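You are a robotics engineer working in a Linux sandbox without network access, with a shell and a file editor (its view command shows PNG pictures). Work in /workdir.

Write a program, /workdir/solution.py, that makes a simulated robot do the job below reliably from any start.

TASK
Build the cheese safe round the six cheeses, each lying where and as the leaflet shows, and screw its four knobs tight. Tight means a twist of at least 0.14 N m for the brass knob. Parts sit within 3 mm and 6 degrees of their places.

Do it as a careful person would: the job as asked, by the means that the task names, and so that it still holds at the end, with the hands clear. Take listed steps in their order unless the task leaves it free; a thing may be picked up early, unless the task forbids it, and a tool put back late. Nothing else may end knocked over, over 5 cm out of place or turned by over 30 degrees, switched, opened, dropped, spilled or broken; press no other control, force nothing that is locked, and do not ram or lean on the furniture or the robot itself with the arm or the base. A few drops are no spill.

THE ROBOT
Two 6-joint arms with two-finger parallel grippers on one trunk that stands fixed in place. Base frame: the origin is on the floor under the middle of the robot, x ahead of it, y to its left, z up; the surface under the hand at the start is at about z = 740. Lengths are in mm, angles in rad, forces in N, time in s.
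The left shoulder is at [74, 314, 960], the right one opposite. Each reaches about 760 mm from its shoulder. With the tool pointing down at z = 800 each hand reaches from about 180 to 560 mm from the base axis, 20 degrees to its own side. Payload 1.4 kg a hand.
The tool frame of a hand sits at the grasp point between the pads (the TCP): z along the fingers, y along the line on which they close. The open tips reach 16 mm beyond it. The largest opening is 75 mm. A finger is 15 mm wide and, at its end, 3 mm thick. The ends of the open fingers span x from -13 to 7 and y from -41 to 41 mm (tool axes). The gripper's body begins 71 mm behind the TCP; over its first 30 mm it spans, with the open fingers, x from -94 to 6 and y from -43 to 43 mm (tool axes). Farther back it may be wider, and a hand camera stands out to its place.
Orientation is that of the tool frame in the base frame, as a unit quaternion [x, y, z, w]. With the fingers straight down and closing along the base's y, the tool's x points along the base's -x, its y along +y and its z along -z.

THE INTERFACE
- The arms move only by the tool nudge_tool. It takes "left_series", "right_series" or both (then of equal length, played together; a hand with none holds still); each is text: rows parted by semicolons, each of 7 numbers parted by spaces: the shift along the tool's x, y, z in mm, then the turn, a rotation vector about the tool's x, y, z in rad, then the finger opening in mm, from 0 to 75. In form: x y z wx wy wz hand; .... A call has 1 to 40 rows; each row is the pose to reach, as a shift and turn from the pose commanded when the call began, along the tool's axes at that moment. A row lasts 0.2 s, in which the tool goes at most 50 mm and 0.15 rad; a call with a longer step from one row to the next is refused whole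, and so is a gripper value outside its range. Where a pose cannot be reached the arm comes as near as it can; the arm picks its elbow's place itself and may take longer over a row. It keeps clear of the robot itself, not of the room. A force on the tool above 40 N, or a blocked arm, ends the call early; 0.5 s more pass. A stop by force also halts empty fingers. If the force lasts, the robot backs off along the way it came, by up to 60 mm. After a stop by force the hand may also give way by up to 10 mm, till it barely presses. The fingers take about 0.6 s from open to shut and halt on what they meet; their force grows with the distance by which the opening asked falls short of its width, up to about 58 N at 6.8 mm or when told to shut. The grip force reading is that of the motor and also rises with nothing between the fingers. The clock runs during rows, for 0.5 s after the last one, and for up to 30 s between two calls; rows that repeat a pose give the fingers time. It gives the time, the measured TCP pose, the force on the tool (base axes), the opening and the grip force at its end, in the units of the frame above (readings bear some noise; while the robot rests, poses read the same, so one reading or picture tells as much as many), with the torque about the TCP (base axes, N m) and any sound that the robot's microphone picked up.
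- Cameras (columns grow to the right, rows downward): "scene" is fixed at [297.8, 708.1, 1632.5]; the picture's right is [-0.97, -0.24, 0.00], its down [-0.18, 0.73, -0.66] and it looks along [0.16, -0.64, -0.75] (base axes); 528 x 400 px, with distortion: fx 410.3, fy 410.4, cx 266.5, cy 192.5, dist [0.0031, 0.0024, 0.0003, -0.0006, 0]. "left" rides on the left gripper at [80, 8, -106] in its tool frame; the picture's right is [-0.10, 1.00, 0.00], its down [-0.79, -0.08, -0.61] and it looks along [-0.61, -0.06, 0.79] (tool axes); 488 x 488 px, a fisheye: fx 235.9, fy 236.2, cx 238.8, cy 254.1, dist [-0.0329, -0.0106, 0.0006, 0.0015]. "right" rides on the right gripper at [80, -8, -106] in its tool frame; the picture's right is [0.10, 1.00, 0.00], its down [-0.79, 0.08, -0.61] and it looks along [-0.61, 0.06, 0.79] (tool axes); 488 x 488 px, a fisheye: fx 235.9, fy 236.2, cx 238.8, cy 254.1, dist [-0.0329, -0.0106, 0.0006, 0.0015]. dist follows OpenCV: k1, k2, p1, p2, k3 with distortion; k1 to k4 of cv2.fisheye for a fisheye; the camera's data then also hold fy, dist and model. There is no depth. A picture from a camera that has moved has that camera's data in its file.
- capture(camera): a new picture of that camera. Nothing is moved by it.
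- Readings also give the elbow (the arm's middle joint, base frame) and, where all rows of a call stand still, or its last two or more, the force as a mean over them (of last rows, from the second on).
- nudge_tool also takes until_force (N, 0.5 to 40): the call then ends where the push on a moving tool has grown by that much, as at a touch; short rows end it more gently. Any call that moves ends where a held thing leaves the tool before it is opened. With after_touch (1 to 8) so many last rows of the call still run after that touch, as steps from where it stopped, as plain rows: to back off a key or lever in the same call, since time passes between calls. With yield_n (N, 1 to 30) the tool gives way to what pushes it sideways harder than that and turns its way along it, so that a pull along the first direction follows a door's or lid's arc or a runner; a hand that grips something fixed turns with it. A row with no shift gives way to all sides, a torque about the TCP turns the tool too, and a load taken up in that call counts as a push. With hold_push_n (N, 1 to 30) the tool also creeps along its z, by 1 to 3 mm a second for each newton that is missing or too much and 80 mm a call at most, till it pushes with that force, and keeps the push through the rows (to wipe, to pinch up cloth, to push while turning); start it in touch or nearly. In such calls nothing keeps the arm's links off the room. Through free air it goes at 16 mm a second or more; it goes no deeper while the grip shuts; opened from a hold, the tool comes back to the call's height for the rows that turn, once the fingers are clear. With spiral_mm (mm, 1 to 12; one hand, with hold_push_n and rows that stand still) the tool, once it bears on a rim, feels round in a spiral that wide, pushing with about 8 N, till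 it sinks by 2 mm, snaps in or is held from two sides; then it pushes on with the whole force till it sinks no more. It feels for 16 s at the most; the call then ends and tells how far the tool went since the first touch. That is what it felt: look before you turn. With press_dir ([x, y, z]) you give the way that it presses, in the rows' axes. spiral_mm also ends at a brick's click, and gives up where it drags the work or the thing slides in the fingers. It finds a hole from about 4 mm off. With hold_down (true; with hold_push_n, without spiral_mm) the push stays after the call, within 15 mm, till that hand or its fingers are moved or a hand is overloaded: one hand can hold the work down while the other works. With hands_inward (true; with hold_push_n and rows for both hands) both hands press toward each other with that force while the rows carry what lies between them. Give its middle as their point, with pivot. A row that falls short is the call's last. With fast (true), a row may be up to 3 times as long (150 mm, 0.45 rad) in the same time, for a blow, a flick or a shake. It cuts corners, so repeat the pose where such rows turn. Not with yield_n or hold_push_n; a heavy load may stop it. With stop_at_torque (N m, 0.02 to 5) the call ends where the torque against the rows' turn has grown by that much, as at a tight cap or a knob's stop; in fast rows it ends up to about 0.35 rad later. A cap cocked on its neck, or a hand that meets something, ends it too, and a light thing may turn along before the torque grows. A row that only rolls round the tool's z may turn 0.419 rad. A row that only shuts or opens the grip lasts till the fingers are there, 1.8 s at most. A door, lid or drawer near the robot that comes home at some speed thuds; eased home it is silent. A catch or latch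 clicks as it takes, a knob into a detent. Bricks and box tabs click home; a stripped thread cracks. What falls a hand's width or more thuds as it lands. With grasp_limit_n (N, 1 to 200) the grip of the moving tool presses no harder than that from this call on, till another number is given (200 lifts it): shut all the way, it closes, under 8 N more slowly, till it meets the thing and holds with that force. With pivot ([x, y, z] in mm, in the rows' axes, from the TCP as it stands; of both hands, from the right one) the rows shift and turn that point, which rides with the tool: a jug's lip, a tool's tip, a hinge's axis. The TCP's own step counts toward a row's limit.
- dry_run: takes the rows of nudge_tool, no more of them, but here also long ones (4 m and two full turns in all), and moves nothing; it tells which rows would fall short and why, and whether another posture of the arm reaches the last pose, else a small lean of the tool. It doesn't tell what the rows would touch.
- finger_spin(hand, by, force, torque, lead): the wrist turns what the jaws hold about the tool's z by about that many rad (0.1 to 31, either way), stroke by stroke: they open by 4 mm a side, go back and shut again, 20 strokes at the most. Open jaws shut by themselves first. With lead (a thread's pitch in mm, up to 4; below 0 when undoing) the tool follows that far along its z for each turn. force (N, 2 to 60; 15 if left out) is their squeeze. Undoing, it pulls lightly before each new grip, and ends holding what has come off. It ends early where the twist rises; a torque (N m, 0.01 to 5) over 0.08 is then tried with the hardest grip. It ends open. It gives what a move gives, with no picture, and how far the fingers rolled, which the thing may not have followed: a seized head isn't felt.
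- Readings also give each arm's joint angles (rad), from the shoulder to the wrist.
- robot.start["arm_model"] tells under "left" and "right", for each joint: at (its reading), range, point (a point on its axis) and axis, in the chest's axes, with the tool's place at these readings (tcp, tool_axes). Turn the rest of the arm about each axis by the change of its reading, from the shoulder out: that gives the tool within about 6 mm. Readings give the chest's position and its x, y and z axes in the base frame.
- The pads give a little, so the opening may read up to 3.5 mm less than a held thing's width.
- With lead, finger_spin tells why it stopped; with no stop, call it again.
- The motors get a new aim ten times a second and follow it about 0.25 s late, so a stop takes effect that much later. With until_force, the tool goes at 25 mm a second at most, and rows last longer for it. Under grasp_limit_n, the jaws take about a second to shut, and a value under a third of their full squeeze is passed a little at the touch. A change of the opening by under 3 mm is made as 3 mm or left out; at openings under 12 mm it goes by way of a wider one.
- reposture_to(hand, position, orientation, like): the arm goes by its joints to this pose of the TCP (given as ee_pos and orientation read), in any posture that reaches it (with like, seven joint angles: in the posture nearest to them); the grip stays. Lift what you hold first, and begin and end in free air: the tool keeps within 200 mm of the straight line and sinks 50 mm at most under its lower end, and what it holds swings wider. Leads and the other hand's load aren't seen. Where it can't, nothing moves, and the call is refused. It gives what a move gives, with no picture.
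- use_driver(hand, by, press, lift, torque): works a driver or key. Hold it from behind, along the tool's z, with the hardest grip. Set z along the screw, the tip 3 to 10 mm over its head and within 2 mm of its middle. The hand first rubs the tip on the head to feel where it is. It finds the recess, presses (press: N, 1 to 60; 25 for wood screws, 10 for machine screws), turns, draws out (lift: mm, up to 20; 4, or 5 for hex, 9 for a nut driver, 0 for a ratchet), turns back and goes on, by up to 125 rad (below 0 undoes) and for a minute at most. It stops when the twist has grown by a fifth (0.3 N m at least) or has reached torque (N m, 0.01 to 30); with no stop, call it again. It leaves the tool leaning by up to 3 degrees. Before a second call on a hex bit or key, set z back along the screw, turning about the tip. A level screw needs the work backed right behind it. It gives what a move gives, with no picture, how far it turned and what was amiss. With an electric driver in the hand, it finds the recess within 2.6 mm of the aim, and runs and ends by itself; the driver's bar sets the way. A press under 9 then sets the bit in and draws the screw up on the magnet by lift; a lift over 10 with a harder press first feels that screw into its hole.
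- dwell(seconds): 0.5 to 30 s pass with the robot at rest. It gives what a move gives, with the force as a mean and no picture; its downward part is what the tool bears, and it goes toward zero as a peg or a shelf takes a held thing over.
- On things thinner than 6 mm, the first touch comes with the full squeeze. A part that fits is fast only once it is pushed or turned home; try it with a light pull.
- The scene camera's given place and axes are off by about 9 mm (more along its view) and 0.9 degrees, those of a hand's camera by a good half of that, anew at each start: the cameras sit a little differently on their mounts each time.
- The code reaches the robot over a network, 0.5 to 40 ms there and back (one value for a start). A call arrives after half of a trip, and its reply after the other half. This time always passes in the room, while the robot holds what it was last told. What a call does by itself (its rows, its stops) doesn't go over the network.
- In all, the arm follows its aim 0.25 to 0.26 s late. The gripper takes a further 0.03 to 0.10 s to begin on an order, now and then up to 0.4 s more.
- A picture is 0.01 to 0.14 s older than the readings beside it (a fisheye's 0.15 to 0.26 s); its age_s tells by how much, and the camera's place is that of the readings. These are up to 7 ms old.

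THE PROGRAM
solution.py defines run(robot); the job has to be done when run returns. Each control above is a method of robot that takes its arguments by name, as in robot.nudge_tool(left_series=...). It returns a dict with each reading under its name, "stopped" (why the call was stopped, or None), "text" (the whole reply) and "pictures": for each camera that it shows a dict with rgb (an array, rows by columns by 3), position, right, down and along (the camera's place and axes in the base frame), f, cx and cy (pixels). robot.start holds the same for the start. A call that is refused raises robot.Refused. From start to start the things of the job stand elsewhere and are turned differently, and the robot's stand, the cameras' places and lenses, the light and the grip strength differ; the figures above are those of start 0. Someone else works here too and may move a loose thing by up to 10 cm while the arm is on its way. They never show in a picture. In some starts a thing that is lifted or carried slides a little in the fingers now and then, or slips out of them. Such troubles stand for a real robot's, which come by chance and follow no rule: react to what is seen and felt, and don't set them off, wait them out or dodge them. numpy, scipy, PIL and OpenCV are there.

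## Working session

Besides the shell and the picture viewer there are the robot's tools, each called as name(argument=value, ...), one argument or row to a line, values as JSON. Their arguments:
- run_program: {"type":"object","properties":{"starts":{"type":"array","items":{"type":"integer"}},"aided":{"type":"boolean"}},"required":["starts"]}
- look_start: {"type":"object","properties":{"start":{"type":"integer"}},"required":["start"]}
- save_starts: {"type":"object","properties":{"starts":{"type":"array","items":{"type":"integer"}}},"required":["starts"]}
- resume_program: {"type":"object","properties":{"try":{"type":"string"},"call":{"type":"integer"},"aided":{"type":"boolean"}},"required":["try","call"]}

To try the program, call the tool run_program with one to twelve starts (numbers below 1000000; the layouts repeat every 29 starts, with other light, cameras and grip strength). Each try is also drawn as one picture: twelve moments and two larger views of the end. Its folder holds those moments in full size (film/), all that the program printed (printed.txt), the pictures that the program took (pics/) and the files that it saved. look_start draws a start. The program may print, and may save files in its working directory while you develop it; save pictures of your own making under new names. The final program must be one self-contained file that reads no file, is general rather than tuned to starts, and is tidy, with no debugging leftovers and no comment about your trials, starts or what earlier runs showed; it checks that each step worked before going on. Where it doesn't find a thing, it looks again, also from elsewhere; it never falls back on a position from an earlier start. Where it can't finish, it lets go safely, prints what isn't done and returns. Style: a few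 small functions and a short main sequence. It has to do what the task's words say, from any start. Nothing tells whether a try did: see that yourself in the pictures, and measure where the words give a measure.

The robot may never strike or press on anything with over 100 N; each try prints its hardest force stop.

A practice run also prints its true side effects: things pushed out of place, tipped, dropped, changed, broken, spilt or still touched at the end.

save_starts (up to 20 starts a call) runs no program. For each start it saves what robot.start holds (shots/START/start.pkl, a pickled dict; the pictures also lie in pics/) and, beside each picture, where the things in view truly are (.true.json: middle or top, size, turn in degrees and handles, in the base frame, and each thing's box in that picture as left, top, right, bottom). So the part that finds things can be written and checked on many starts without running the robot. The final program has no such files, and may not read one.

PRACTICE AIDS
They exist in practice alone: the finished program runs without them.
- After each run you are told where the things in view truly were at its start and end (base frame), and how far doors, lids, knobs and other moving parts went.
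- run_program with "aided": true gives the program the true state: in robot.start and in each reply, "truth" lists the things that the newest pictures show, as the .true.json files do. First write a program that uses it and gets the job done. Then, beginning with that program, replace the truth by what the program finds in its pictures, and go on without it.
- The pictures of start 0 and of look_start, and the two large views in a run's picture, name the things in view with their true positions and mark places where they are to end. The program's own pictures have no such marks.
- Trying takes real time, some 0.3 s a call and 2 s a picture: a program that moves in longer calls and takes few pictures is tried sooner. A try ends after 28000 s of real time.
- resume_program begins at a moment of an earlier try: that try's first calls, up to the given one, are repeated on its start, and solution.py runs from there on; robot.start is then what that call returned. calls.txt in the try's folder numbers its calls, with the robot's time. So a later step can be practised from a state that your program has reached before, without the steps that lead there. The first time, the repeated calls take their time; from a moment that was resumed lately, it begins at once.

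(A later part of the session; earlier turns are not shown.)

```bash
cd /workdir && cat src/a_math.py src/b_shapes.py src/c_belief.py
```

```text
"""Builds the cheese safe with two arms, guided by the hand cameras.

Every part has a model. Its edges are fitted to each picture in one filter, which also learns the errors of the
arms and the camera mounts. Grasps and paths are planned on these models. Lengths are in mm, angles in rad.
"""
import itertools
from collections import namedtuple

import cv2
import numpy as np
from scipy.spatial import ConvexHull
from scipy.spatial.transform import Rotation

EX, EY, EZ = np.eye(3)
DEG = np.pi / 180
TABLE = 740.0


# ---------------------------------------------------------------- poses

def unit(v):
    return v / (np.linalg.norm(v, axis=-1, keepdims=True) + 1e-12)


def rot(v):
    return cv2.Rodrigues(np.asarray(v, float))[0]


def rotvec(R):
    return Rotation.from_matrix(R).as_rotvec()


def pose(p=(0, 0, 0), R=None):
    T = np.eye(4)
    T[:3, 3] = p
    if R is not None:
        T[:3, :3] = R
    return T


def flat(x, y, z, yaw=0.0):
    return pose((x, y, z), rot(yaw * EZ))


def twist(x):
    return pose(x[:3], rot(x[3:]))


def inv(T):
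    return pose(-T[:3, :3].T @ T[:3, 3], T[:3, :3].T)


def apply(T, P):
    return np.asarray(P, float) @ T[:3, :3].T + T[:3, 3]


def shifted(T, by):
    T = T.copy()
    T[..., :3, 3] += by
    return T


def yaw_of(T):
    return np.arctan2(T[1, 0], T[0, 0])


def gap(A, B):
    """The distance and the angle between two poses."""
    return np.linalg.norm(A[:3, 3] - B[:3, 3]), np.arccos(np.clip((np.sum(A[:3, :3] * B[:3, :3]) - 1) / 2, -1, 1))


def between(A, B, part):
    return pose(A[:3, 3] + (B[:3, 3] - A[:3, 3]) * part, rot(rotvec(B[:3, :3] @ A[:3, :3].T) * part) @ A[:3, :3])


# ---------------------------------------------------------------- arm kinematics

SIDE = {"left": 1.0, "right": -1.0}
Q_LOW = np.array([-2.583, -1.536, 0.035, -1.536, 0.035, -2.059])
Q_HIGH = np.array([3.019, 2.059, 3.054, 1.536, 3.107, 2.059])
UPPER, FORE, FORE_BEND = 264.0, np.hypot(245.0, 60.0), np.arctan2(60.0, 245.0)
DOWN = np.diag([-1.0, 1.0, -1.0])


def chain(side, q):
    """Joint points, joint axes and tool pose for six joint angles."""
    links = (((60, 300 * side, 960), -side * EZ, q[0]), ((20, 0, 0), EY, q[1]), ((0, 0, 264), EY, q[2] - np.pi / 2),
             ((245, 0, 60), EY, q[3] - np.pi / 2), ((0, 0, -74), side * EX, q[4] - np.pi / 2),
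             ((0, 0, 0), side * EZ, q[5]))
    p, R, points, axes = np.zeros(3), np.eye(3), [], []
    for step, axis, angle in links:
        p = p + R @ step
        points.append(p)
        axes.append(R @ axis)
        R = R @ rot(axis * angle)
    return np.array(points), np.array(axes), pose(p + R @ (-44.0, 0, -166.3), R @ DOWN)


def fk(side, q):
    return chain(side, q)[2]


def ik(side, T, error=0.0):
    """Joint angles (elbow up) for one or many tool poses, and how far inside the arm's limits they lie."""
    x, y, z = (T[..., :3, i] for i in range(3))
    wrist = T[..., :3, 3] - 44.0 * x - 166.3 * z - (60, 300 * side, 960)
    turn = np.arctan2(wrist[..., 1], wrist[..., 0])
    ahead, across = (np.stack([np.cos(a), np.sin(a), 0 * a], -1) for a in (turn, turn + np.pi / 2))
    swing = np.arcsin(np.clip(np.sum(across * z, -1), -1, 1))
    pitch = np.arctan2(-np.sum(ahead * z, -1), -z[..., 2])
    roll = np.arctan2(-np.sum(across * x, -1), np.sum(across * y, -1))
    out, up = np.sum(ahead * wrist, -1) - 20 + 74 * np.sin(pitch), wrist[..., 2] + 74 * np.cos(pitch)
    span = np.hypot(out, up)
    bend = np.arccos(np.clip((span ** 2 - UPPER ** 2 - FORE ** 2) / (2 * UPPER * FORE), -1, 1))
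    shoulder = np.arctan2(out, up) - np.arctan2(FORE * np.sin(bend), UPPER + FORE * np.cos(bend))
    elbow = bend + FORE_BEND
    q = np.stack([-side * turn, shoulder, elbow, pitch - shoulder - elbow + np.pi, side * swing + np.pi / 2,
                  side * roll], -1) - error
    return q, np.minimum(np.minimum(q - Q_LOW, Q_HIGH - q).min(-1), (UPPER + FORE - span) / 100)


def gravity(points, axes, T):
    """The torque of the arm's own weight at each joint (N m)."""
    centres = np.array([(points[1] + points[2]) / 2, (points[2] + points[3]) / 2, (points[3] + points[4]) / 2,
                        *apply(T, [(-44, 0, -150), (-40, 0, -90)])])
    lever = (centres[None] - points[:, None]) * np.triu(np.ones((6, 6)))[:, 1:, None]
    moment = np.array([1.24, 0.85, 0.46, 0.35, 0.6]) @ lever * 9.81e-3
    return moment[:, 0] * axes[:, 1] - moment[:, 1] * axes[:, 0]


def tool_frame(yaw, tilt=0.0, lean=0.0):
    """Fingers down with the camera behind them as seen along `yaw`, the tips swung ahead and to the left."""
    return rot(yaw * EZ) @ rot(-tilt * EY) @ rot(lean * EX) @ DOWN


# ---------------------------------------------------------------- shapes

# The tone of a top face (log brightness, log red over blue, greenness), then how much each of these varies.
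PAINTS = {
    "table": (4.75, -0.25, 0.02, 0.45, 0.12, 0.04), "marble": (5.33, 0.1, 0.02, 0.3, 0.11, 0.04),
    "mat": (5.15, 0.68, 0.21, 0.3, 0.2, 0.07), "hole": (3.9, 0.35, 0.05, 0.6, 0.4, 0.1),
    "pine": (4.85, 0.8, 0.11, 0.42, 0.25, 0.06), "teak": (4.3, 1.2, 0.03, 0.42, 0.33, 0.12),
    "brass": (4.4, 1.2, 0.33, 0.7, 0.4, 0.15), "white": (5.45, 0.13, 0.03, 0.3, 0.13, 0.04),
    "yellow": (5.0, 1.2, 0.39, 0.35, 0.28, 0.08), "orange": (5.05, 1.05, 0.2, 0.35, 0.28, 0.07),
    "grey": (5.15, 0.09, 0.01, 0.3, 0.11, 0.04), "black": (3.6, 0.2, 0.02, 0.55, 0.25, 0.07),
    "vague": (4.7, 0.2, 0.04, 0.6, 0.5, 0.1)}
PAINT = {name: i for i, name in enumerate(PAINTS)}
TONES = np.array(list(PAINTS.values()))


def rect(a, b, x=0.0, y=0.0):
    return np.array([(-a, -b), (a, -b), (a, b), (-a, b)]) + (x, y)


def disc(r, x=0.0, y=0.0, n=20):
    a = np.arange(n) * 2 * np.pi / n
    return np.column_stack([np.cos(a), np.sin(a)]) * r * (1 + 3.3 / n ** 2) + (x, y)


def rounded(a, r):
    arcs = [k * np.pi / 2 + np.linspace(np.pi, 1.5 * np.pi, 4) for k in range(4)]
    return np.vstack([c + r * np.column_stack([np.cos(t), np.sin(t)]) for c, t in zip(rect(a - r, a - r), arcs)])


class Solid:
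    """A body lofted through counter-clockwise outlines at rising heights; one outline alone makes a marking."""

    def __init__(self, paint, *levels, at=np.eye(4)):
        self.paint = PAINT[paint]
        self.rings = apply(at, [np.column_stack([outline, np.full(len(outline), z)]) for z, outline in levels])
        self.up = at[:3, 2]
        corners = self.rings.reshape(-1, 3)
        hull = ConvexHull(corners if len(levels) > 1 else np.vstack([corners, corners - 0.1 * self.up]))
        self.planes = hull.equations[np.unique(hull.equations.round(3) + 0.0, axis=0, return_index=True)[1]]
        self.centre = (corners.min(0) + corners.max(0)) / 2
        self.radius = np.linalg.norm(corners - self.centre, axis=1).max()

    def edges(self):
        """Start, end, and the normals of the faces on the left and on the right of each edge."""
        ring, after = self.rings, np.roll(self.rings, -1, 1)
        walls = unit(np.cross(after[1:] - ring[:-1], ring[1:] - after[:-1]))
        cap = np.broadcast_to(self.up, ring[:1].shape)
        faces = np.concatenate([-cap, walls, cap])
        around = np.stack([ring, after, faces[1:], faces[:-1]], 2).reshape(-1, 4, 3)
        upward = np.stack([ring[:-1], ring[1:], np.roll(walls, 1, 1), walls], 2).reshape(-1, 4, 3)
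        edges = np.concatenate([around, upward])
        return edges[np.sum(np.cross(edges[:, 2], edges[:, 3]) * (edges[:, 1] - edges[:, 0]), 1) > -1e-6]

    def distance(self, P):
        return (P @ self.planes[:, :3].T + self.planes[:, 3]).max(-1)

    def hit(self, origin, rays):
        """How far each ray goes till it meets the body's hull, and the normal there."""
        along = rays @ self.planes[:, :3].T + 1e-12
        t = -(self.planes[:, :3] @ origin + self.planes[:, 3]) / along
        entry = np.where(along < 0, t, -np.inf)
        near = entry.max(1)
        met = (near > 0) & (near < np.where(along > 0, t, np.inf).min(1))
        return np.where(met, near, np.inf), self.planes[entry.argmax(1), :3]


def prism(paint, outline, low, high):
    return Solid(paint, (low, outline), (high, outline))


class Shape:
    """Solids with points spread along their edges."""

    def __init__(self, solids, step=4.0):
        self.solids, rows = solids, []
        for k, solid in enumerate(solids):
            for a, b, left, right in solid.edges():
                length = np.linalg.norm(b - a)
                n = max(int(length / step), int(length > 1.4))
                rows += [(*(a + (b - a) * (i + 0.5) / n), *unit(b - a), *left, *right, k) for i in range(n)]
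        rows = np.array(rows)
        for k, solid in enumerate(solids):
            aside = 0.4 * (rows[:, 6:9] - rows[:, 9:12])
            seam = np.minimum(solid.distance(rows[:, :3] + aside), solid.distance(rows[:, :3] - aside)) < 0
            same = [j != k and solids[j].paint == solid.paint for j in rows[:, 12].astype(int)]
            rows = rows[~(seam & same)]
        self.points, self.along, self.left, self.right = (rows[:, i:i + 3] for i in (0, 3, 6, 9))
        self.solid = rows[:, 12].astype(int)
        self.paint = np.array([s.paint for s in solids])[self.solid]
        self.low, self.high = self.points.min(0), self.points.max(0)
        cloud = np.vstack([s.rings.reshape(-1, 3) for s in solids] + [self.points])
        self.cloud = cloud[np.unique(cloud // 5, axis=0, return_index=True)[1]]

    def distance(self, P):
        return np.min([s.distance(P) for s in self.solids if len(s.rings) > 1], 0)


CORNERS = rect(100.0, 75.0)
BASE_TOP, POST_HEIGHT, TENON, STUD, ROOF_THICK, PANEL_HEIGHT, SHELF_TOP, KNOB_HEIGHT = 24, 110, 15, 22, 10, 108, 56, 22
RACK_TOP, POST_RACK_TOP = 20, 22


def base_shape(half=120, half_y=95, socket=8.8, mat=24.9, pitch=52.3, cx=100, cy=75, top=BASE_TOP):
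    return Shape([prism("marble", rect(half, half_y), 0, top)]
                 + [Solid("hole", (top + 0.1, rect(socket, socket, *c))) for c in rect(cx, cy)]
                 + [Solid("mat", (top + 0.2, disc(mat, x, n=28))) for x in (-pitch, 0, pitch)], 5)


def post_shape(half=13, groove=4.9, floor=6.8, height=POST_HEIGHT, stud=2.9, tip=STUD, tenon=7.5, depth=TENON):
    a, g, f = half, groove, floor
    blocks = ((-a, -a, f, f), (f, -a, a, -g), (-a, f, -g, a), (g, g, a, a))
    return Shape([prism("teak", [(x, y), (X, y), (X, Y), (x, Y)], 0, height) for x, y, X, Y in blocks]
                 + [prism("teak", rect(tenon, tenon), -depth, 0), prism("brass", disc(stud, n=10), height, height + tip)], 3.5)


def panel_shape(half, bar=13, thick=4, height=PANEL_HEIGHT, stile=14):
    inner = half - stile
    return Shape([prism("pine", rect(stile / 2, thick, s * (half - stile / 2)), 0, height) for s in (-1, 1)]
                 + [prism("pine", rect(inner, thick), z, z + bar) for z in (0, height - bar)]
                 + [prism("vague", rect(inner, 0.3), bar, height - bar)], 5)


def shelf_shape(half=85, half_y=60, slat=6.75, thick=11.6, rail=9.5, drop=11.6, leg=10, top=SHELF_TOP):
    ys = np.linspace(slat - half_y, half_y - slat, 4)
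    return Shape([prism("pine", rect(half, slat, 0, y), top - thick, top) for y in ys]
                 + [prism("pine", rect(rail / 2, half_y, s * (half - rail / 2)), top - drop, top) for s in (-1, 1)]
                 + [prism("pine", rect(leg / 2, leg / 2, *c), 0, top - drop)
                    for c in rect(half - leg / 2, half_y - leg / 2)], 5)


def roof_shape(half=116, half_y=91, thick=ROOF_THICK, hole=4.5, handle=11.8, top=37, bevel=2.6, cx=100, cy=75):
    return Shape([prism("teak", rect(half, half_y), 0, thick),
                  Solid("pine", (thick, disc(handle)), (top - bevel, disc(handle)), (top, disc(handle - bevel)))]
                 + [Solid("hole", (thick + 0.1, disc(hole, *c, n=12))) for c in rect(cx, cy)], 5)


def round_shape(paint, r, height, bevel, drop, foot=3.0):
    return Shape([Solid(paint, (0, disc(r - foot)), (foot, disc(r)), (height - drop, disc(r)),
                        (height, disc(r - bevel)))], 3)


def square_shape(half=23, r=6.5, height=24.3, bevel=3):
    return Shape([Solid("orange", (0, rounded(half - bevel, r - bevel)), (bevel, rounded(half, r)),
                        (height - bevel, rounded(half, r)), (height, rounded(half - bevel, r - bevel)))], 3)


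def pyramid_shape(half=22.8, r=4.7, top=12, height=38, skirt=13):
    return Shape([Solid("grey", (0, rounded(half, r)), (skirt, rounded(half, r)), (height, rounded(top, r)))], 3)


def heart_shape(half=24.8, long=45, height=24):
    t = -np.arange(32) * np.pi / 16
    y = 13 * np.cos(t) - 5 * np.cos(2 * t) - 2 * np.cos(3 * t) - np.cos(4 * t)
    outline = np.column_stack([half * np.sin(t) ** 3, (y + 2.54) * long / 28.92])
    return Shape([prism("white", outline, 0, height)], 3)


def log_shape(r=16, half=36, height=29, bevel=2, mid=13.2):
    def section(radius):
        return np.clip(disc(radius, 0, mid, 14), (-99, r - radius), (99, height - r + radius))
    return Shape([Solid("grey", (-half, section(r - bevel)), (bevel - half, section(r)), (half - bevel, section(r)),
                        (half, section(r - bevel)), at=pose(R=rot(np.pi / 2 * EX)))], 3)


def post_rack_shape(half=100, half_y=28, top=POST_RACK_TOP, socket=8.8):
    return Shape([prism("pine", rect(half, half_y), 0, top)]
                 + [Solid("hole", (top + 0.1, rect(socket, socket, x))) for x in (-75, -25, 25, 75)], 5)


def panel_rack_shape(half=102.5, half_y=76, top=RACK_TOP, slot=94.6, wide=5):
    return Shape([prism("pine", rect(half, half_y), 0, top)]
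                 + [Solid("hole", (top + 0.1, rect(slot, wide, 0, y))) for y in (-57, -19, 19, 57)], 6)


def finger_shape(side, n0=6.0, f0=-6.9, t0=2.8, n1=6.25, t1=7.55, z1=-11.4, n2=6.45, t2=19.2, z2=-40, slope=0.84, back=0.03, p0=0.15):
    def level(z, near, thick):
        far, pad = f0 - slope * (16 - z), p0 + back * (16 - z)
        outline = np.array([(far, pad), (near, pad), (near, thick), (far, thick)]) * (1, side)
        return z, outline[::side]
    return Shape([Solid("black", level(z1, n1, t1), level(16, n0, t0)), Solid("black", level(z2, n2, t2), level(z1, n1, t1)),
                  Solid("vague", level(-69, 7, 25), level(-52, 7, 25), level(z2 + 1, n2, t2 - 0.5))], 2.0)


def palm_shape():
    return Shape([prism("vague", rect(51, 45, -44), -90, -63), prism("vague", disc(32, -44, n=10), -200, -90),
                  prism("vague", rect(15, 15, 95), -135, -110), prism("vague", rect(47, 5, 35), -140, -120)]
                 + [Solid("vague", (-62.5, rect(51, y, -44))) for y in (10, 28)], 6)


SHAPES = {
    "base": base_shape(), "post": post_shape(), "short": panel_shape(67), "long": panel_shape(92),
    "shelf": shelf_shape(), "roof": roof_shape(), "knob": round_shape("brass", 11, KNOB_HEIGHT, 4, 4, 0.5),
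    "white": round_shape("white", 23, 34, 4, 4), "yellow": round_shape("yellow", 23, 26, 4, 4),
    "square": square_shape(), "pyramid": pyramid_shape(), "heart": heart_shape(), "log": log_shape(),
    "post rack": post_rack_shape(), "panel rack": panel_rack_shape(),
< truncated 59 characters >, "palm": palm_shape()}


# ---------------------------------------------------------------- what is known, and how pictures improve it

def spread(*values):
    """Six standard deviations from three in mm and three in degrees."""
    return np.array(values, float) * (1, 1, 1, DEG, DEG, DEG)


def lying(shift, turn):
    return spread(shift, shift, 0.25, 0.15, 0.15, turn)


class Belief:
    """The mean and covariance of all small unknown errors: of the arms, the cameras and the things."""

    def __init__(self):
        self.mean, self.cov = np.zeros(0), np.zeros((0, 0))
        self.things, self.arms = [], []

    def add(self, n):
        self.mean, self.cov = np.pad(self.mean, (0, n)), np.pad(self.cov, (0, n))
        return slice(len(self.mean) - n, len(self.mean))

    def reset(self, index, sigma):
        self.mean[index] = self.cov[index] = self.cov[:, index] = 0
        self.cov[index, index] = np.diag(np.square(sigma))

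    def bodies(self):
        placed = [t for t in self.things if t.known and getattr(t.parent, "known", True)]
        return placed + [part for arm in self.arms for part in arm.parts]


class Frame:
    """An uncertain pose that rides on a parent frame (None: the room)."""

    def __init__(self, belief, kind=None):
        self.belief, self.kind, self.shape, self.index = belief, kind, SHAPES.get(kind), belief.add(6)
        self.parent, self.pivot, self.rest, self.known = None, np.eye(4), np.eye(4), False

    def put(self, parent, local, sigma, pivot=None):
        self.parent, self.pivot, self.known = parent, local if pivot is None else pivot, True
        self.rest = inv(self.pivot) @ local
        self.belief.reset(self.index, sigma)
        return self

    def loosen(self, sigma):
        self.belief.cov = self.belief.cov.copy()
        self.belief.cov[self.index, self.index] += np.diag(np.square(sigma))

    def local(self):
        return self.pivot @ twist(self.belief.mean[self.index]) @ self.rest

    def pose(self):
        return self.local() if self.parent is None else self.parent.pose() @ self.local()

    def jacobian(self):
        """How the frame moves in the room (as a twist) with each unknown."""
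        J = np.zeros((6, len(self.belief.mean))) if self.parent is None else self.parent.jacobian()
        G = self.pose() @ inv(self.rest)
        R = G[:3, :3]
        J[:, self.index] = np.block([[R, np.cross(G[:3, 3], R.T).T], [0 * R, R]])
        return J

    def rides_on(self, frame):
        return self is frame or (self.parent is not None and self.parent.rides_on(frame))

    def with_riders(self):
        return [t for t in self.belief.things if t is self or (t.known and t.rides_on(self))]


class Linkage:
    """An arm whose true joint angles differ from the readings by offsets, sag, and a part that comes and goes."""

    OFFSET = np.array([0.4, 0.4, 0.5, 3.0, 1.6, 3.5]) * DEG
    SAG = np.array([0.0, 0.05, 0.05, 0.4, 0.4, 0.3]) * DEG
    SLACK = np.array([0.06, 0.06, 0.08, 0.15, 0.15, 0.3]) * DEG

    def __init__(self, belief, side, q, mount):
        self.belief, self.side, self.q, self.mount, self.tints = belief, side, q, mount, []
        self.offset, self.sag, self.slack = belief.add(6), belief.add(6), belief.add(6)
        self.foot, self.camera = Frame(belief), Frame(belief)
        self.parts = [Frame(belief, kind).put(self, np.eye(4), np.zeros(6)) for kind in ("finger+", "finger-", "palm")]
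        for index, sigma in ((self.offset, self.OFFSET), (self.sag, 0.6 * self.SAG), (self.slack, self.SLACK)):
            belief.reset(index, sigma)
        self.foot.put(None, np.eye(4), spread(2.5, 2.5, 3, 0.3, 0.8, 0), pose((60, 300 * side, 920)))
        self.camera.put(self, mount, spread(4, 4, 5, 0.4, 0.4, 0.4))
        points, axes, T = chain(side, ik(side, pose((400, 300 * side, 800), DOWN))[0])
        tie = np.eye(len(belief.mean))  # the readings are true where the hand points down ahead of the shoulder
        tie[self.foot.index, self.offset][:3] = np.cross(T[:3, 3] - points, axes).T
        belief.cov = tie @ belief.cov @ tie.T
        self.set_reading(q, 75.0)
        belief.arms.append(self)

    def set_reading(self, q, width):
        b, keep = self.belief, np.exp(-np.abs(q - self.q).sum() / 0.6)
        b.mean[self.slack] *= keep
        b.cov[self.slack] *= keep
        b.cov[:, self.slack] *= keep
        b.cov[self.slack, self.slack] += np.diag(self.SLACK ** 2 * (1 - keep ** 2))
        self.q, self.width, self.load, self.cache = q, width, gravity(*chain(self.side, q)), (None, None)
        for finger, sign in zip(self.parts, (1, -1)):
            finger.pivot = pose(sign * width / 2 * EY)

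    def error(self, load):
        x = self.belief.mean
        return x[self.offset] + x[self.slack] + (self.SAG + x[self.sag]) * load

    def links(self):
        if self.cache[0] != self.belief.mean.tobytes():
            F, (points, axes, T) = self.foot.pose(), chain(self.side, self.q + self.error(self.load))
            self.cache = self.belief.mean.tobytes(), (apply(F, points), axes @ F[:3, :3].T, F @ T)
        return self.cache[1]

    def pose(self):
        return self.links()[2]

    def jacobian(self):
        points, axes, _ = self.links()
        J, S = self.foot.jacobian(), np.hstack([np.cross(points, axes), axes]).T
        J[:, self.offset], J[:, self.slack], J[:, self.sag] = S, S, S * self.load
        return J

    def rides_on(self, frame):
        return self is frame


def link_balls(points, axes):
    """Centres and radii of balls that cover an arm from its shoulder to its wrist."""
    upper, fore = np.linspace(points[1], points[2], 6), np.linspace(points[2], points[3], 7)
    return np.vstack([upper, fore, points[4], points[4] + 45 * unit(np.cross(points[4] - points[3], axes[3]))]), 45.0


def tone(rgb):
    """Log brightness, log red over blue, and greenness."""
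    r, g, b = np.moveaxis(np.log(rgb + 10), -1, 0)
    return np.stack([np.log(rgb.mean(-1) + 10), r - b, g - (r + b) / 2], -1)


class Picture:
    """A fisheye picture, with the readings of both arms at its time."""

    def __init__(self, data, arm):
        self.arm, self.readings = arm, [(a.q, a.width) for a in arm.belief.arms]
        self.focal, self.centre = np.array([data["f"], data["fy"]]), np.array([data["cx"] + 1.3, data["cy"] + 0.3])
        self.dist, self.raw = data["dist"], data["rgb"]
        self.rgb = cv2.GaussianBlur(self.raw.astype(np.float32), (0, 0), 0.6)
        tones = tone(self.rgb[20:230:3, 60:430:3]).reshape(-1, 3)
        arm.tints.append(np.percentile(tones[tones[:, 0] >= np.median(tones[:, 0]), 1], 20))
        self.cast = np.array([0, np.median(arm.tints) + 0.29, 0])

    def recall(self):
        """Sets the arms' models as they stood for this picture."""
        for arm, reading in zip(self.arm.belief.arms, self.readings):
            arm.set_reading(*reading)
        return self

    def project(self, X):
        r = np.hypot(X[..., 0], X[..., 1]) + 1e-9
        angle = np.arctan2(r, X[..., 2])
        bent = angle * np.polyval([*self.dist[::-1], 1], np.minimum(angle, 1.5) ** 2)
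        return X[..., :2] * (bent / r)[..., None] * self.focal + self.centre

    def shows(self, uv):
        return np.linalg.norm(uv - 243.5, axis=-1) < 233

    def tones(self, rgb):
        return tone(rgb) - self.cast * np.clip((252 - rgb.max(-1, keepdims=True)) / 20, 0, 1)

    def colours(self, uv):
        return cv2.remap(self.rgb, uv.astype(np.float32), None, cv2.INTER_CUBIC).clip(0, 255)


def cast_rays(picture, rays, owner=None, solid=None):
    """Distance, paint and upward share of the normal of what each ray meets first, its own solid aside."""
    belief, eye = picture.arm.belief, picture.arm.camera.pose()[:3, 3]
    depth = np.where(rays[:, 2] < -0.05, (TABLE - eye[2]) / np.minimum(rays[:, 2], -0.05), 1e4)
    on_table = np.all(np.abs(eye[:2] + depth[:, None] * rays[:, :2] - (470, -50)) < (340, 600), 1)
    paint, upward = np.where(on_table, PAINT["table"], PAINT["vague"]), np.ones(len(rays))
    for body in belief.bodies():
        T = body.pose()
        origin, local = apply(inv(T), eye), rays @ T[:3, :3]
        for k, s in enumerate(body.shape.solids):
            to_centre = s.centre - origin
            near = np.maximum(local @ to_centre, 0) ** 2 > to_centre @ to_centre - s.radius ** 2
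            near = np.flatnonzero(near if owner is None else near & ((owner != id(body)) | (solid != k)))
            if len(near):
                t, normal = s.hit(origin, local[near])
                first = t < depth[near]
                near = near[first]
                depth[near], paint[near], upward[near] = t[first], s.paint, normal[first] @ T[2, :3]
    for arm in belief.arms:
        if arm is not picture.arm:
            centres, radius = link_balls(*arm.links()[:2])
            t = rays @ (centres - eye).T
            t = np.where((t > 0) & (np.sum((centres - eye) ** 2, 1) - t ** 2 < radius ** 2), t, np.inf).min(1)
            paint[t < depth] = PAINT["vague"]
            depth = np.minimum(depth, t)
    return depth, paint, upward


def expected(paint, upward):
    tones = TONES[paint]
    tones[:, 0] -= np.where(paint == PAINT["black"], 0, 0.7 * (1 - np.clip(upward, 0, 1)))
    return tones


def visible_edges(picture, bodies):
    """For each body, the edge points in view and the tones expected on their left and right."""
    C, rows = picture.arm.camera.pose(), []
    for body in bodies:
        T, s = body.pose(), body.shape
        to_eye = apply(inv(T), C[:3, 3]) - s.points
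        far = np.linalg.norm(to_eye, axis=1)
        left, right = np.sum(s.left * to_eye, 1) / far, np.sum(s.right * to_eye, 1) / far
        crease = np.sum(s.left * s.right, 1) < 0.8
        use = (np.maximum(left, right) > 0) & (crease | (np.minimum(left, right) < 0)) & (far < 750)
        use &= picture.shows(picture.project(apply(inv(C) @ T, s.points))) & (s.paint != PAINT["vague"])
        i = np.flatnonzero(use)
        rows.append((i, np.full(len(i), id(body)), s.solid[i], s.paint[i], -unit(to_eye[i]) @ T[:3, :3].T, far[i],
                     np.column_stack([left[i], right[i]]), np.column_stack([s.left[i], s.right[i]]).reshape(-1, 2, 3) @ T[2, :3]))
    index, owner, solid, paint, rays, far, facing, upward = map(np.concatenate, zip(*rows))
    depth, behind, behind_up = cast_rays(picture, rays, owner, solid)
    sides = np.stack([expected(np.where(facing[:, k] > 0, paint, behind),
                               np.where(facing[:, k] > 0, upward[:, k], behind_up)) for k in (0, 1)], 1)
    contrast = np.linalg.norm((sides[:, 0, :3] - sides[:, 1, :3]) / (0.3, 0.3, 0.15), axis=1)
    sliver = (facing.min(1) > 0) & (facing.min(1) < 0.12)
    seen = (depth > far - 2.0) & (contrast > 1) & ~sliver & ((behind != PAINT["vague"]) | (depth > far + 10) | (facing.min(1) > 0))
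    return {b: (index[m], sides[m]) for b in bodies for m in [seen & (owner == id(b))] if m.sum() >= 6}


def edge_geometry(picture, body, index):
    """Where edge points fall in the picture, the edges' normals there, and how they shift with a twist of the body."""
    C, T = picture.arm.camera.pose(), body.pose()
    X = apply(T, body.shape.points[index])
    seen = apply(inv(C), X)
    uv = picture.project(seen)
    slope = (picture.project(seen[:, None] + 0.01 * C[:3, :3]) - uv[:, None]) / 0.01
    along = unit(np.einsum("ni,nij->nj", body.shape.along[index] @ T[:3, :3].T, slope))
    normal = along[:, ::-1] * (-1, 1)
    g = np.einsum("nij,nj->ni", slope, normal)
    return uv, normal, np.hstack([g, np.cross(X, g)])


def search_edges(picture, uv, normal, sides, sigma):
    """The likeliest edge on each normal: its offset in pixels and the belief in it."""
    reach = int(2.5 * sigma.max()) + 2
    steps = np.arange(-2 * reach - 4, 2 * reach + 5) / 2
    profile = picture.colours(uv[:, None] + steps[:, None] * normal[:, None])
    tones, steps = picture.tones(profile), steps[4:-4]
    rise = np.linalg.norm(profile[:, 2:] - profile[:, :-2], axis=2)
    before, here, after = rise[:, 2:-4], rise[:, 3:-3], rise[:, 4:-2]
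    offset = steps + 0.25 * np.clip((after - before) / np.maximum(2 * here - before - after, 1e-6), -1, 1)
    offset -= 0.2 * np.tanh(2 * (tones[:, :-8, 0] - tones[:, 8:, 0]))
    strength = (here / (profile[:, 4:-4].mean(2) + 25) / 0.1) ** 2
    misfit = sum(np.minimum((((t - sides[:, k, None, :3]) / sides[:, k, None, 3:]) ** 2).sum(2), 9)
                 for k, t in enumerate((tones[:, :-8], tones[:, 8:])))
    chance = ((here > before) & (here >= after)) * strength / (1 + strength) * np.exp(-misfit / 4)
    chance *= np.exp(-0.5 * (offset / sigma[:, None]) ** 2)
    best = np.arange(len(uv)), chance.argmax(1)
    return offset[best], chance[best] / (chance.sum(1) + 0.04)


def fit(picture, bodies, rounds=7, widest=12.0, jolt=0.0):
    """Fits the bodies' edges to the picture, updates the belief, and tells how well each body matched (0 to 1)."""
    belief, camera = picture.arm.belief, picture.arm.camera
    prior, scores, cov = belief.mean, {}, belief.cov
    belief.mean = prior + jolt
    for n in range(rounds):
        if n in (0, rounds // 2, rounds - 2):
            edges = visible_edges(picture, bodies)
        H, pull, eye = np.zeros_like(cov), np.zeros_like(prior), camera.jacobian()
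        for body, (index, sides) in edges.items():
            uv, normal, J = edge_geometry(picture, body, index)
            A = body.jacobian() - eye
            doubt = np.sqrt(np.maximum(np.sum(J @ (A @ belief.cov @ A.T) * J, 1), 0))
            sigma = np.hypot(0.7, np.minimum(doubt, widest) * max(0, 1 - n / (rounds - 2.0)) ** 2)
            offset, weight = search_edges(picture, uv, normal, sides, sigma)
            scores[body] = weight.mean(), len(index)
            weight *= min(1, 25 / (weight.sum() + 1e-6)) / (0.6 * sigma) ** 2
            H += A.T @ (J.T * weight) @ J @ A
            pull += A.T @ (J.T @ (weight * offset))
        cov = np.linalg.solve(np.eye(len(H)) + belief.cov @ H, belief.cov)
        belief.mean = prior + cov @ (pull + H @ (belief.mean - prior))
    belief.cov = (cov + cov.T) / 2
    return scores


def overall(scores):
    return sum(match * n for match, n in scores) / (sum(n for _, n in scores) + 3)


def best_fit(picture, bodies, tries, enough=0.7):
    """Fits from several starting points, drawn from the belief, till one matches well."""
    belief, rng, results = picture.arm.belief, np.random.default_rng(0), []
    mean, cov = belief.mean, belief.cov
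    while len(results) < tries and not (results and results[-1][0] > enough):
        belief.mean, belief.cov = mean, cov
        jolt = rng.multivariate_normal(0 * mean, cov, check_valid="ignore") if results else 0.0
        scores = fit(picture, bodies, 12, 8 if results else 12, jolt)
        results.append((overall(scores.values()), belief.mean, belief.cov))
    match, belief.mean, belief.cov = max(results, key=lambda result: result[0])
    return match
```

```bash
cd /workdir && cat src/d_find.py src/e_motion.py
```

```text
# ---------------------------------------------------------------- finding things on the table

CELL = 3.0
GRID = np.stack(np.meshgrid(np.arange(90, 880, CELL), np.arange(-760, 690, CELL), indexing="ij"), -1)
SYMMETRY = {"knob": 0, "white": 0, "yellow": 0, "square": 4, "pyramid": 4, "heart": 1, "post": 1}


def hidden_by(picture, bodies):
    """The pixels that these bodies or the other arm cover."""
    C, mask = picture.arm.camera.pose(), np.zeros(picture.raw.shape[:2], np.uint8)
    clouds = [apply(inv(C) @ b.pose(), s.rings.reshape(-1, 3)) for b in bodies for s in b.shape.solids if len(s.rings) > 1]
    for arm in picture.arm.belief.arms:
        centres, radius = link_balls(*arm.links()[:2])
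        clouds += [c + radius * np.vstack([np.eye(3), -np.eye(3)]) for c in apply(inv(C), centres) if arm is not picture.arm]
    for X in clouds:
        if np.linalg.norm(X.mean(0)) > 50 and X[:, 2].min() > -40:
            X = X[::len(X) // 40 + 1]
            cv2.fillConvexPoly(mask, cv2.convexHull(picture.project((X[:, None] + X).reshape(-1, 3)).astype(np.int32)), 1)
    return cv2.dilate(mask, np.ones((3, 3))) > 0


class Overhead:
    """Maps from above: how much each spot, at a given height, looks like a given paint in some pictures."""

    def __init__(self, pictures):
        self.views, self.spots, self.maps = [], {}, {}
        for picture in pictures:
            C, tones = picture.recall().arm.camera.pose(), picture.tones(picture.rgb)
            clear = picture.shows(np.moveaxis(np.indices(tones.shape[:2]), 0, 2))
            clear &= ~hidden_by(picture, picture.arm.belief.bodies())
            light, blue, green = np.median(tones[clear & (np.abs(tones[..., 1] + 0.3) < 0.12) & (tones[..., 0] > 4)], 0)
            dark = 10 / np.exp(tones[..., 0])
            misfit = ((np.maximum(tones[..., 1] - blue * (1 - dark + 10 / np.exp(light)), 0) / (0.08 + 0.3 * dark)) ** 2
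                      + ((tones[..., 2] - green) / (0.04 + 0.2 * dark)) ** 2 + (np.maximum(tones[..., 0] - light, 0) / 0.25) ** 4)
            self.views.append((picture, C, np.dstack([tones, 1 / (1 + (misfit / 4) ** 2), clear]).astype(np.float32)))

    def level(self, height):
        """For each picture, the tones and the likeness to the table over the grid, and their weight."""
        if height not in self.spots:
            self.spots[height] = []
            for picture, C, layers in self.views:
                X = apply(inv(C), np.dstack([GRID, np.full(GRID.shape[:2], TABLE + height)]))
                far, seen = np.linalg.norm(X, axis=2), cv2.remap(layers, picture.project(X).astype(np.float32), None, 1)
                weight = seen[..., 4] * (350 / far) ** 3 * (C[2, 3] - TABLE) / far
                self.spots[height].append((seen[..., :3], seen[..., 3], weight.astype(np.float32)))
        return self.spots[height]

    def likeness(self, paint, height):
        if (paint, height) not in self.maps:
            total, weights = 0.005 * (paint == PAINT["table"]), 0.01
            for tones, table, weight in self.level(height):
                misfit = np.sum(((tones - TONES[paint, :3]) / TONES[paint, 3:] / (1.8, 1.3, 1.3)) ** 2, 2)
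                total += weight * (1.4 * table if paint == PAINT["table"] else (1 - table ** 2) / (1 + (misfit / 6) ** 2))
                weights += weight
            self.maps[paint, height] = np.minimum(total / weights, 1).astype(np.float32)
        return self.maps[paint, height]

    def table_top(self, things):
        """Where the table's top is, with all that lies on it."""
        seen = cv2.morphologyEx(np.uint8(self.likeness(PAINT["table"], 0) > 0.5), cv2.MORPH_OPEN, np.ones((3, 3)))
        _, labels, stats, _ = cv2.connectedComponentsWithStats(seen)
        top = (labels == 1 + stats[1:, -1].argmax()) | covered(things)
        top[:int(np.percentile(top.argmax(0)[top.sum(0) > 100], 85))] = False  # the robot's stand is as blue
        return cv2.morphologyEx(np.pad(np.uint8(top), 20), cv2.MORPH_CLOSE, np.ones((35, 35)))[20:-20, 20:-20] > 0

    def candidates(self, thing, allowed, count):
        """The poses on the table at which the maps look most like the thing."""
        inside, around = top_view(thing)
        folds = SYMMETRY.get(thing.kind, 2)
        yaws = np.arange(0, 2 * np.pi / folds, (4 if thing.shape.high[0] > 60 else 12) * DEG) if folds else [0.0]

        def match(marks, yaw):
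            total = np.zeros(np.add(GRID.shape[:2], 120), np.float32)
            for x, y, height, paint in marks:
                i, j = 60 - np.round(rot(yaw * EZ)[:2, :2] @ (x, y) / CELL).astype(int)
                total[i:i + len(GRID), j:j + GRID.shape[1]] += self.likeness(paint, height)
            return total[60:-60, 60:-60] / len(marks)
        scores, found = np.array([(match(inside, a) * match(around, a)) ** 2 for a in yaws]) * allowed, []
        while len(found) < count and scores.max() > 0.02:
            k, i, j = np.unravel_index(scores.argmax(), scores.shape)
            found.append((flat(*GRID[i, j], TABLE, yaws[k]), scores.max()))
            turn = np.abs(np.angle(np.exp(1j * folds * (np.array(yaws) - yaws[k])))) / max(folds, 1)
            scores[turn < 0.5, max(i - 5, 0):i + 6, max(j - 5, 0):j + 7] = 0
        return found


def top_view(thing):
    """Marks (x, y, height, paint) on a thing and its riders as seen from above, and on the table round it."""
    shape = thing.shape
    low, high = shape.low[:2] - 14, shape.high[:2] + 14
    step = np.clip((high - low).max() / 60, 1, 3)
    xy = np.stack(np.meshgrid(*(np.arange(a, b, step) for a, b in zip(low, high)), indexing="ij"), -1)
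    height, paint = np.zeros(xy.shape[:2]), np.zeros(xy.shape[:2], np.uint8)
    rays = unit(np.dstack([xy, np.full(xy.shape[:2], -1e5)])).reshape(-1, 3)
    for part in thing.with_riders():
        T = inv(part.pose()) @ thing.pose()
        for solid in part.shape.solids:
            z = 1e5 + (solid.hit(apply(T, 1e5 * EZ), rays @ T[:3, :3].T)[0] * rays[:, 2]).reshape(height.shape)
            paint[z > height], height = solid.paint, np.maximum(height, z)
    depth, away = (cv2.distanceTransform(m.astype(np.uint8), cv2.DIST_L2, 3) * step for m in (paint > 0, paint == 0))
    marks, pick = np.dstack([xy, np.round(height / 8) * 8, paint]), np.random.default_rng(0).permutation
    rim = (depth > 2) & ((depth < 10) | (paint == PAINT["mat"]) | (height > 100))
    inside = [pick(marks[(paint == p) & rim])[:60] for p in np.unique(paint[rim]) if p not in (PAINT["hole"], PAINT["brass"] * (height.max() > 100))]
    around = pick(marks[(away > 3) & (away < 9)])[:50]
    around[:, 2] = np.round(shape.high[2] / 12) * 8
    return ([(x, y, z, int(p)) for x, y, z, p in group] for group in (np.vstack(inside), around))


def footprint(thing, T=None):
    low, high = thing.shape.low, thing.shape.high
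    corners = rect(*(high - low)[:2] / 2, *(high + low)[:2] / 2)
    return apply(thing.pose() if T is None else T, np.column_stack([corners, np.zeros(4)]))[:, :2]


def covered(things, T=None):
    mask = np.zeros(GRID.shape[:2], np.uint8)
    for thing in things:
        cv2.fillConvexPoly(mask, np.round((footprint(thing, T) - GRID[0, 0]) / CELL)[:, ::-1].astype(np.int32), 1)
    return mask > 0


def try_pose(thing, T, pictures, sigma):
    """Fits a thing from a guessed pose in the pictures that show it best, and tells how well it matched."""
    thing.put(None, T, sigma)
    group, worth = thing.with_riders(), []
    for picture in pictures:
        far = np.linalg.norm(picture.recall().arm.camera.pose()[:3, 3] - T[:3, 3])
        worth.append(sum(len(index) for index, _ in visible_edges(picture, group).values()) / far ** 2)
    best = [pictures[i] for i in np.argsort(worth)[::-1][:3] if worth[i] > 0]
    effort = (12, 12) if sigma[0] > 10 else (7, 5)
    return overall([score for picture in best for score in fit(picture.recall(), group, *effort).values()])


def find(things, pictures, least=0.55, sigma=lying(3, 5), table=None):
    """Looks for things that lie on the table; the best matches claim their places first."""
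    belief, offers = things[0].belief, []
    for thing in things:
        thing.known = False
    overhead = Overhead(pictures)
    others = [t for t in belief.things if t.known and t.parent is None]
    for kind in dict.fromkeys(t.kind for t in things):
        alike = [t for t in things if t.kind == kind]
        free = ~covered(others) & ((overhead.table_top(others) if table is None else table) | (alike[0].shape.high[0] > 60))
        guesses = overhead.candidates(alike[0], free, len(alike) + 3)
        if "rack" in kind:
            guesses += [(T @ flat(0, 0, 0, np.pi), likeness) for T, likeness in guesses]
        for T, likeness in guesses:
            saved = belief.mean.copy(), belief.cov.copy()
            match = try_pose(alike[0], T, pictures, sigma)
            offers.append((match + 0.3 * likeness, match, kind, T, alike[0].pose()))
            (belief.mean, belief.cov), alike[0].known = saved, False
    for _, match, kind, guess, T in sorted(offers, key=lambda offer: -offer[0]):
        thing = next((t for t in things if t.kind == kind and not t.known), None)
        if thing and match > least and all(np.linalg.norm((t.pose() - T)[:2, 3]) > 20 for t in things if t.known):
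            try_pose(thing, guess, pictures, sigma)
    note("  offers", [(o[2], round(o[1], 2), o[4][:2, 3].round()) for o in sorted(offers, key=lambda o: -o[0])[:3 * len(things)] if len(things) < 4])



# ---------------------------------------------------------------- moving the arms

class Trouble(Exception):
    """A step did not go as planned."""


def eased(n):
    t = np.arange(1, n + 1) / n
    return t - np.sin(2 * np.pi * t) / (4 * np.pi)


def play(moves, rest=1, **options):
    """Sends a row for each commanded pose of one or both arms; tells whether the torque asked for ended them."""
    moves = {arm: np.array([*aims] + [aims[-1]] * rest) for arm, aims in moves.items()}
    first = next(iter(moves))
    for k in range(0, len(moves[first]), 40):
        for arm, aims in moves.items():
            rows = np.round([(*D[:3, 3], *rotvec(D[:3, :3]), arm.opening) for D in inv(arm.aim) @ aims[k:k + 40]], 5)
            options[arm.hand + "_series"] = "; ".join(" ".join("%.5f" % v for v in row) for row in rows)
        reply = first.robot.nudge_tool(**options)
        for arm in first.belief.arms:
            arm.read(reply)
        stopped = reply["stopped"] or ("out of reach" in reply["text"] and "a pose was out of reach")
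        for arm, aims in moves.items():
            arm.aim = fk(arm.side, arm.q) if stopped else aims[k:k + 40][-1]
        if stopped and "torque" in stopped:
            return True
        if stopped:
            first.blocked += [] if "left the tool" in stopped else [moves[first][-1]]
            raise Trouble(stopped)
    return False


class Arm(Linkage):
    """One arm. Poses given to it are true poses in the room; `aim` is the command, in the terms of its readings."""

    def __init__(self, robot, belief, hand):
        self.robot, self.hand, self.side, self.opening, self.held = robot, hand, SIDE[hand], 75.0, None
        self.aim, self.reply, self.blocked = self.as_read(robot.start), robot.start, []
        mount = inv(self.aim) @ self.camera_of(robot.start["pictures"][hand])
        super().__init__(belief, self.side, ik(self.side, self.aim)[0], mount)

    @staticmethod
    def camera_of(data):
        return pose(data["position"], np.column_stack([data["right"], data["down"], data["along"]]))

    def as_read(self, reply):
        return pose(reply[self.hand + "_ee_pos"], fk(self.side, np.delete(reply[self.hand + "_joint angles"], 2))[:3, :3])

    def read(self, reply):
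        self.reply = reply
        self.set_reading(ik(self.side, self.as_read(reply))[0], reply[self.hand + "_width"])

    def reach(self, T):
        """How far one or many poses lie inside the arm's limits and clear of the robot's chest."""
        q, margin = ik(self.side, inv(self.foot.pose()) @ T, self.belief.mean[self.offset])
        wrist = np.maximum(T[..., :3, :] @ (-44, 0, -166.3, 1) - (130, np.inf, 900), 0)
        return np.min([margin, 2 * (1.2 - q[..., 0]), np.linalg.norm(wrist, axis=-1) / 100 - 1.05], 0)

    def joints_for(self, T):
        q = ik(self.side, inv(self.foot.pose()) @ T)[0]
        return q - self.error(gravity(*chain(self.side, q)))

    def pose_at(self, q):
        return self.foot.pose() @ fk(self.side, q + self.error(self.load))

    def aim_for(self, T):
        return fk(self.side, self.joints_for(T))

    def lag(self):
        """How far the tool trails its command."""
        return self.aim[:3, 3] - fk(self.side, self.q)[:3, 3]

    def follow(self, path, speed=1.0, **options):
        """Goes smoothly along a path of closely spaced joint angles."""
        poses = [fk(self.side, q) for q in path]
        steps = np.column_stack([[*map(gap, poses, poses[1:])], np.abs(np.diff(path, axis=0))]) / ((45,) + (0.14,) * 7)
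        rows = np.cumsum([0, *steps.max(1)])
        times = eased(int(1.5 * rows[-1] / speed) + 2) * rows[-1]
        path = np.transpose([np.interp(times, rows, v) for v in path.T])
        return play({self: [fk(self.side, q) for q in path]}, fast=speed > 1, **options)

    def glide(self, aim, step=12.0, **options):
        """Changes the command along a straight line, by about `step` mm a row."""
        d, a = gap(self.aim, aim)
        return play({self: [between(self.aim, aim, t) for t in eased(int(max(d / step, a / 0.08)) + 2)]}, **options)

    def line(self, T, step=12.0, **options):
        return self.glide(self.aim_for(T), step, **options)

    def nudge(self, shift, turn=(0, 0, 0), step=12.0, **options):
        """Changes the command by a shift and a turn in the room's axes."""
        return self.glide(pose(self.aim[:3, 3] + shift, rot(turn) @ self.aim[:3, :3]), step, **options)

    def miss(self, T):
        """The shift and the turn that would bring the tool to a pose."""
        here = self.pose()
        return T[:3, 3] - here[:3, 3], rotvec(T[:3, :3] @ here[:3, :3].T)

    def settle(self, T, tolerance=0.8, tries=3):
        for _ in range(tries):
            shift, turn = self.miss(T)
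            if np.hypot(np.linalg.norm(shift), 70 * np.linalg.norm(turn)) < tolerance:
                break
            self.nudge(0.7 * shift, 0.7 * turn)

    def open(self, width):
        self.opening = float(np.clip(width, 0, 75))
        play({self: [self.aim]}, rest=0)

    def grip(self, force):
        self.opening = 0.0
        play({self: [self.aim]}, rest=1, grasp_limit_n=force)

    def look(self):
        data = self.robot.capture(camera=self.hand)["pictures"][self.hand]
        self.set_reading(ik(self.side, self.camera_of(data) @ inv(self.mount))[0], self.width)
        return Picture(data, self)
```

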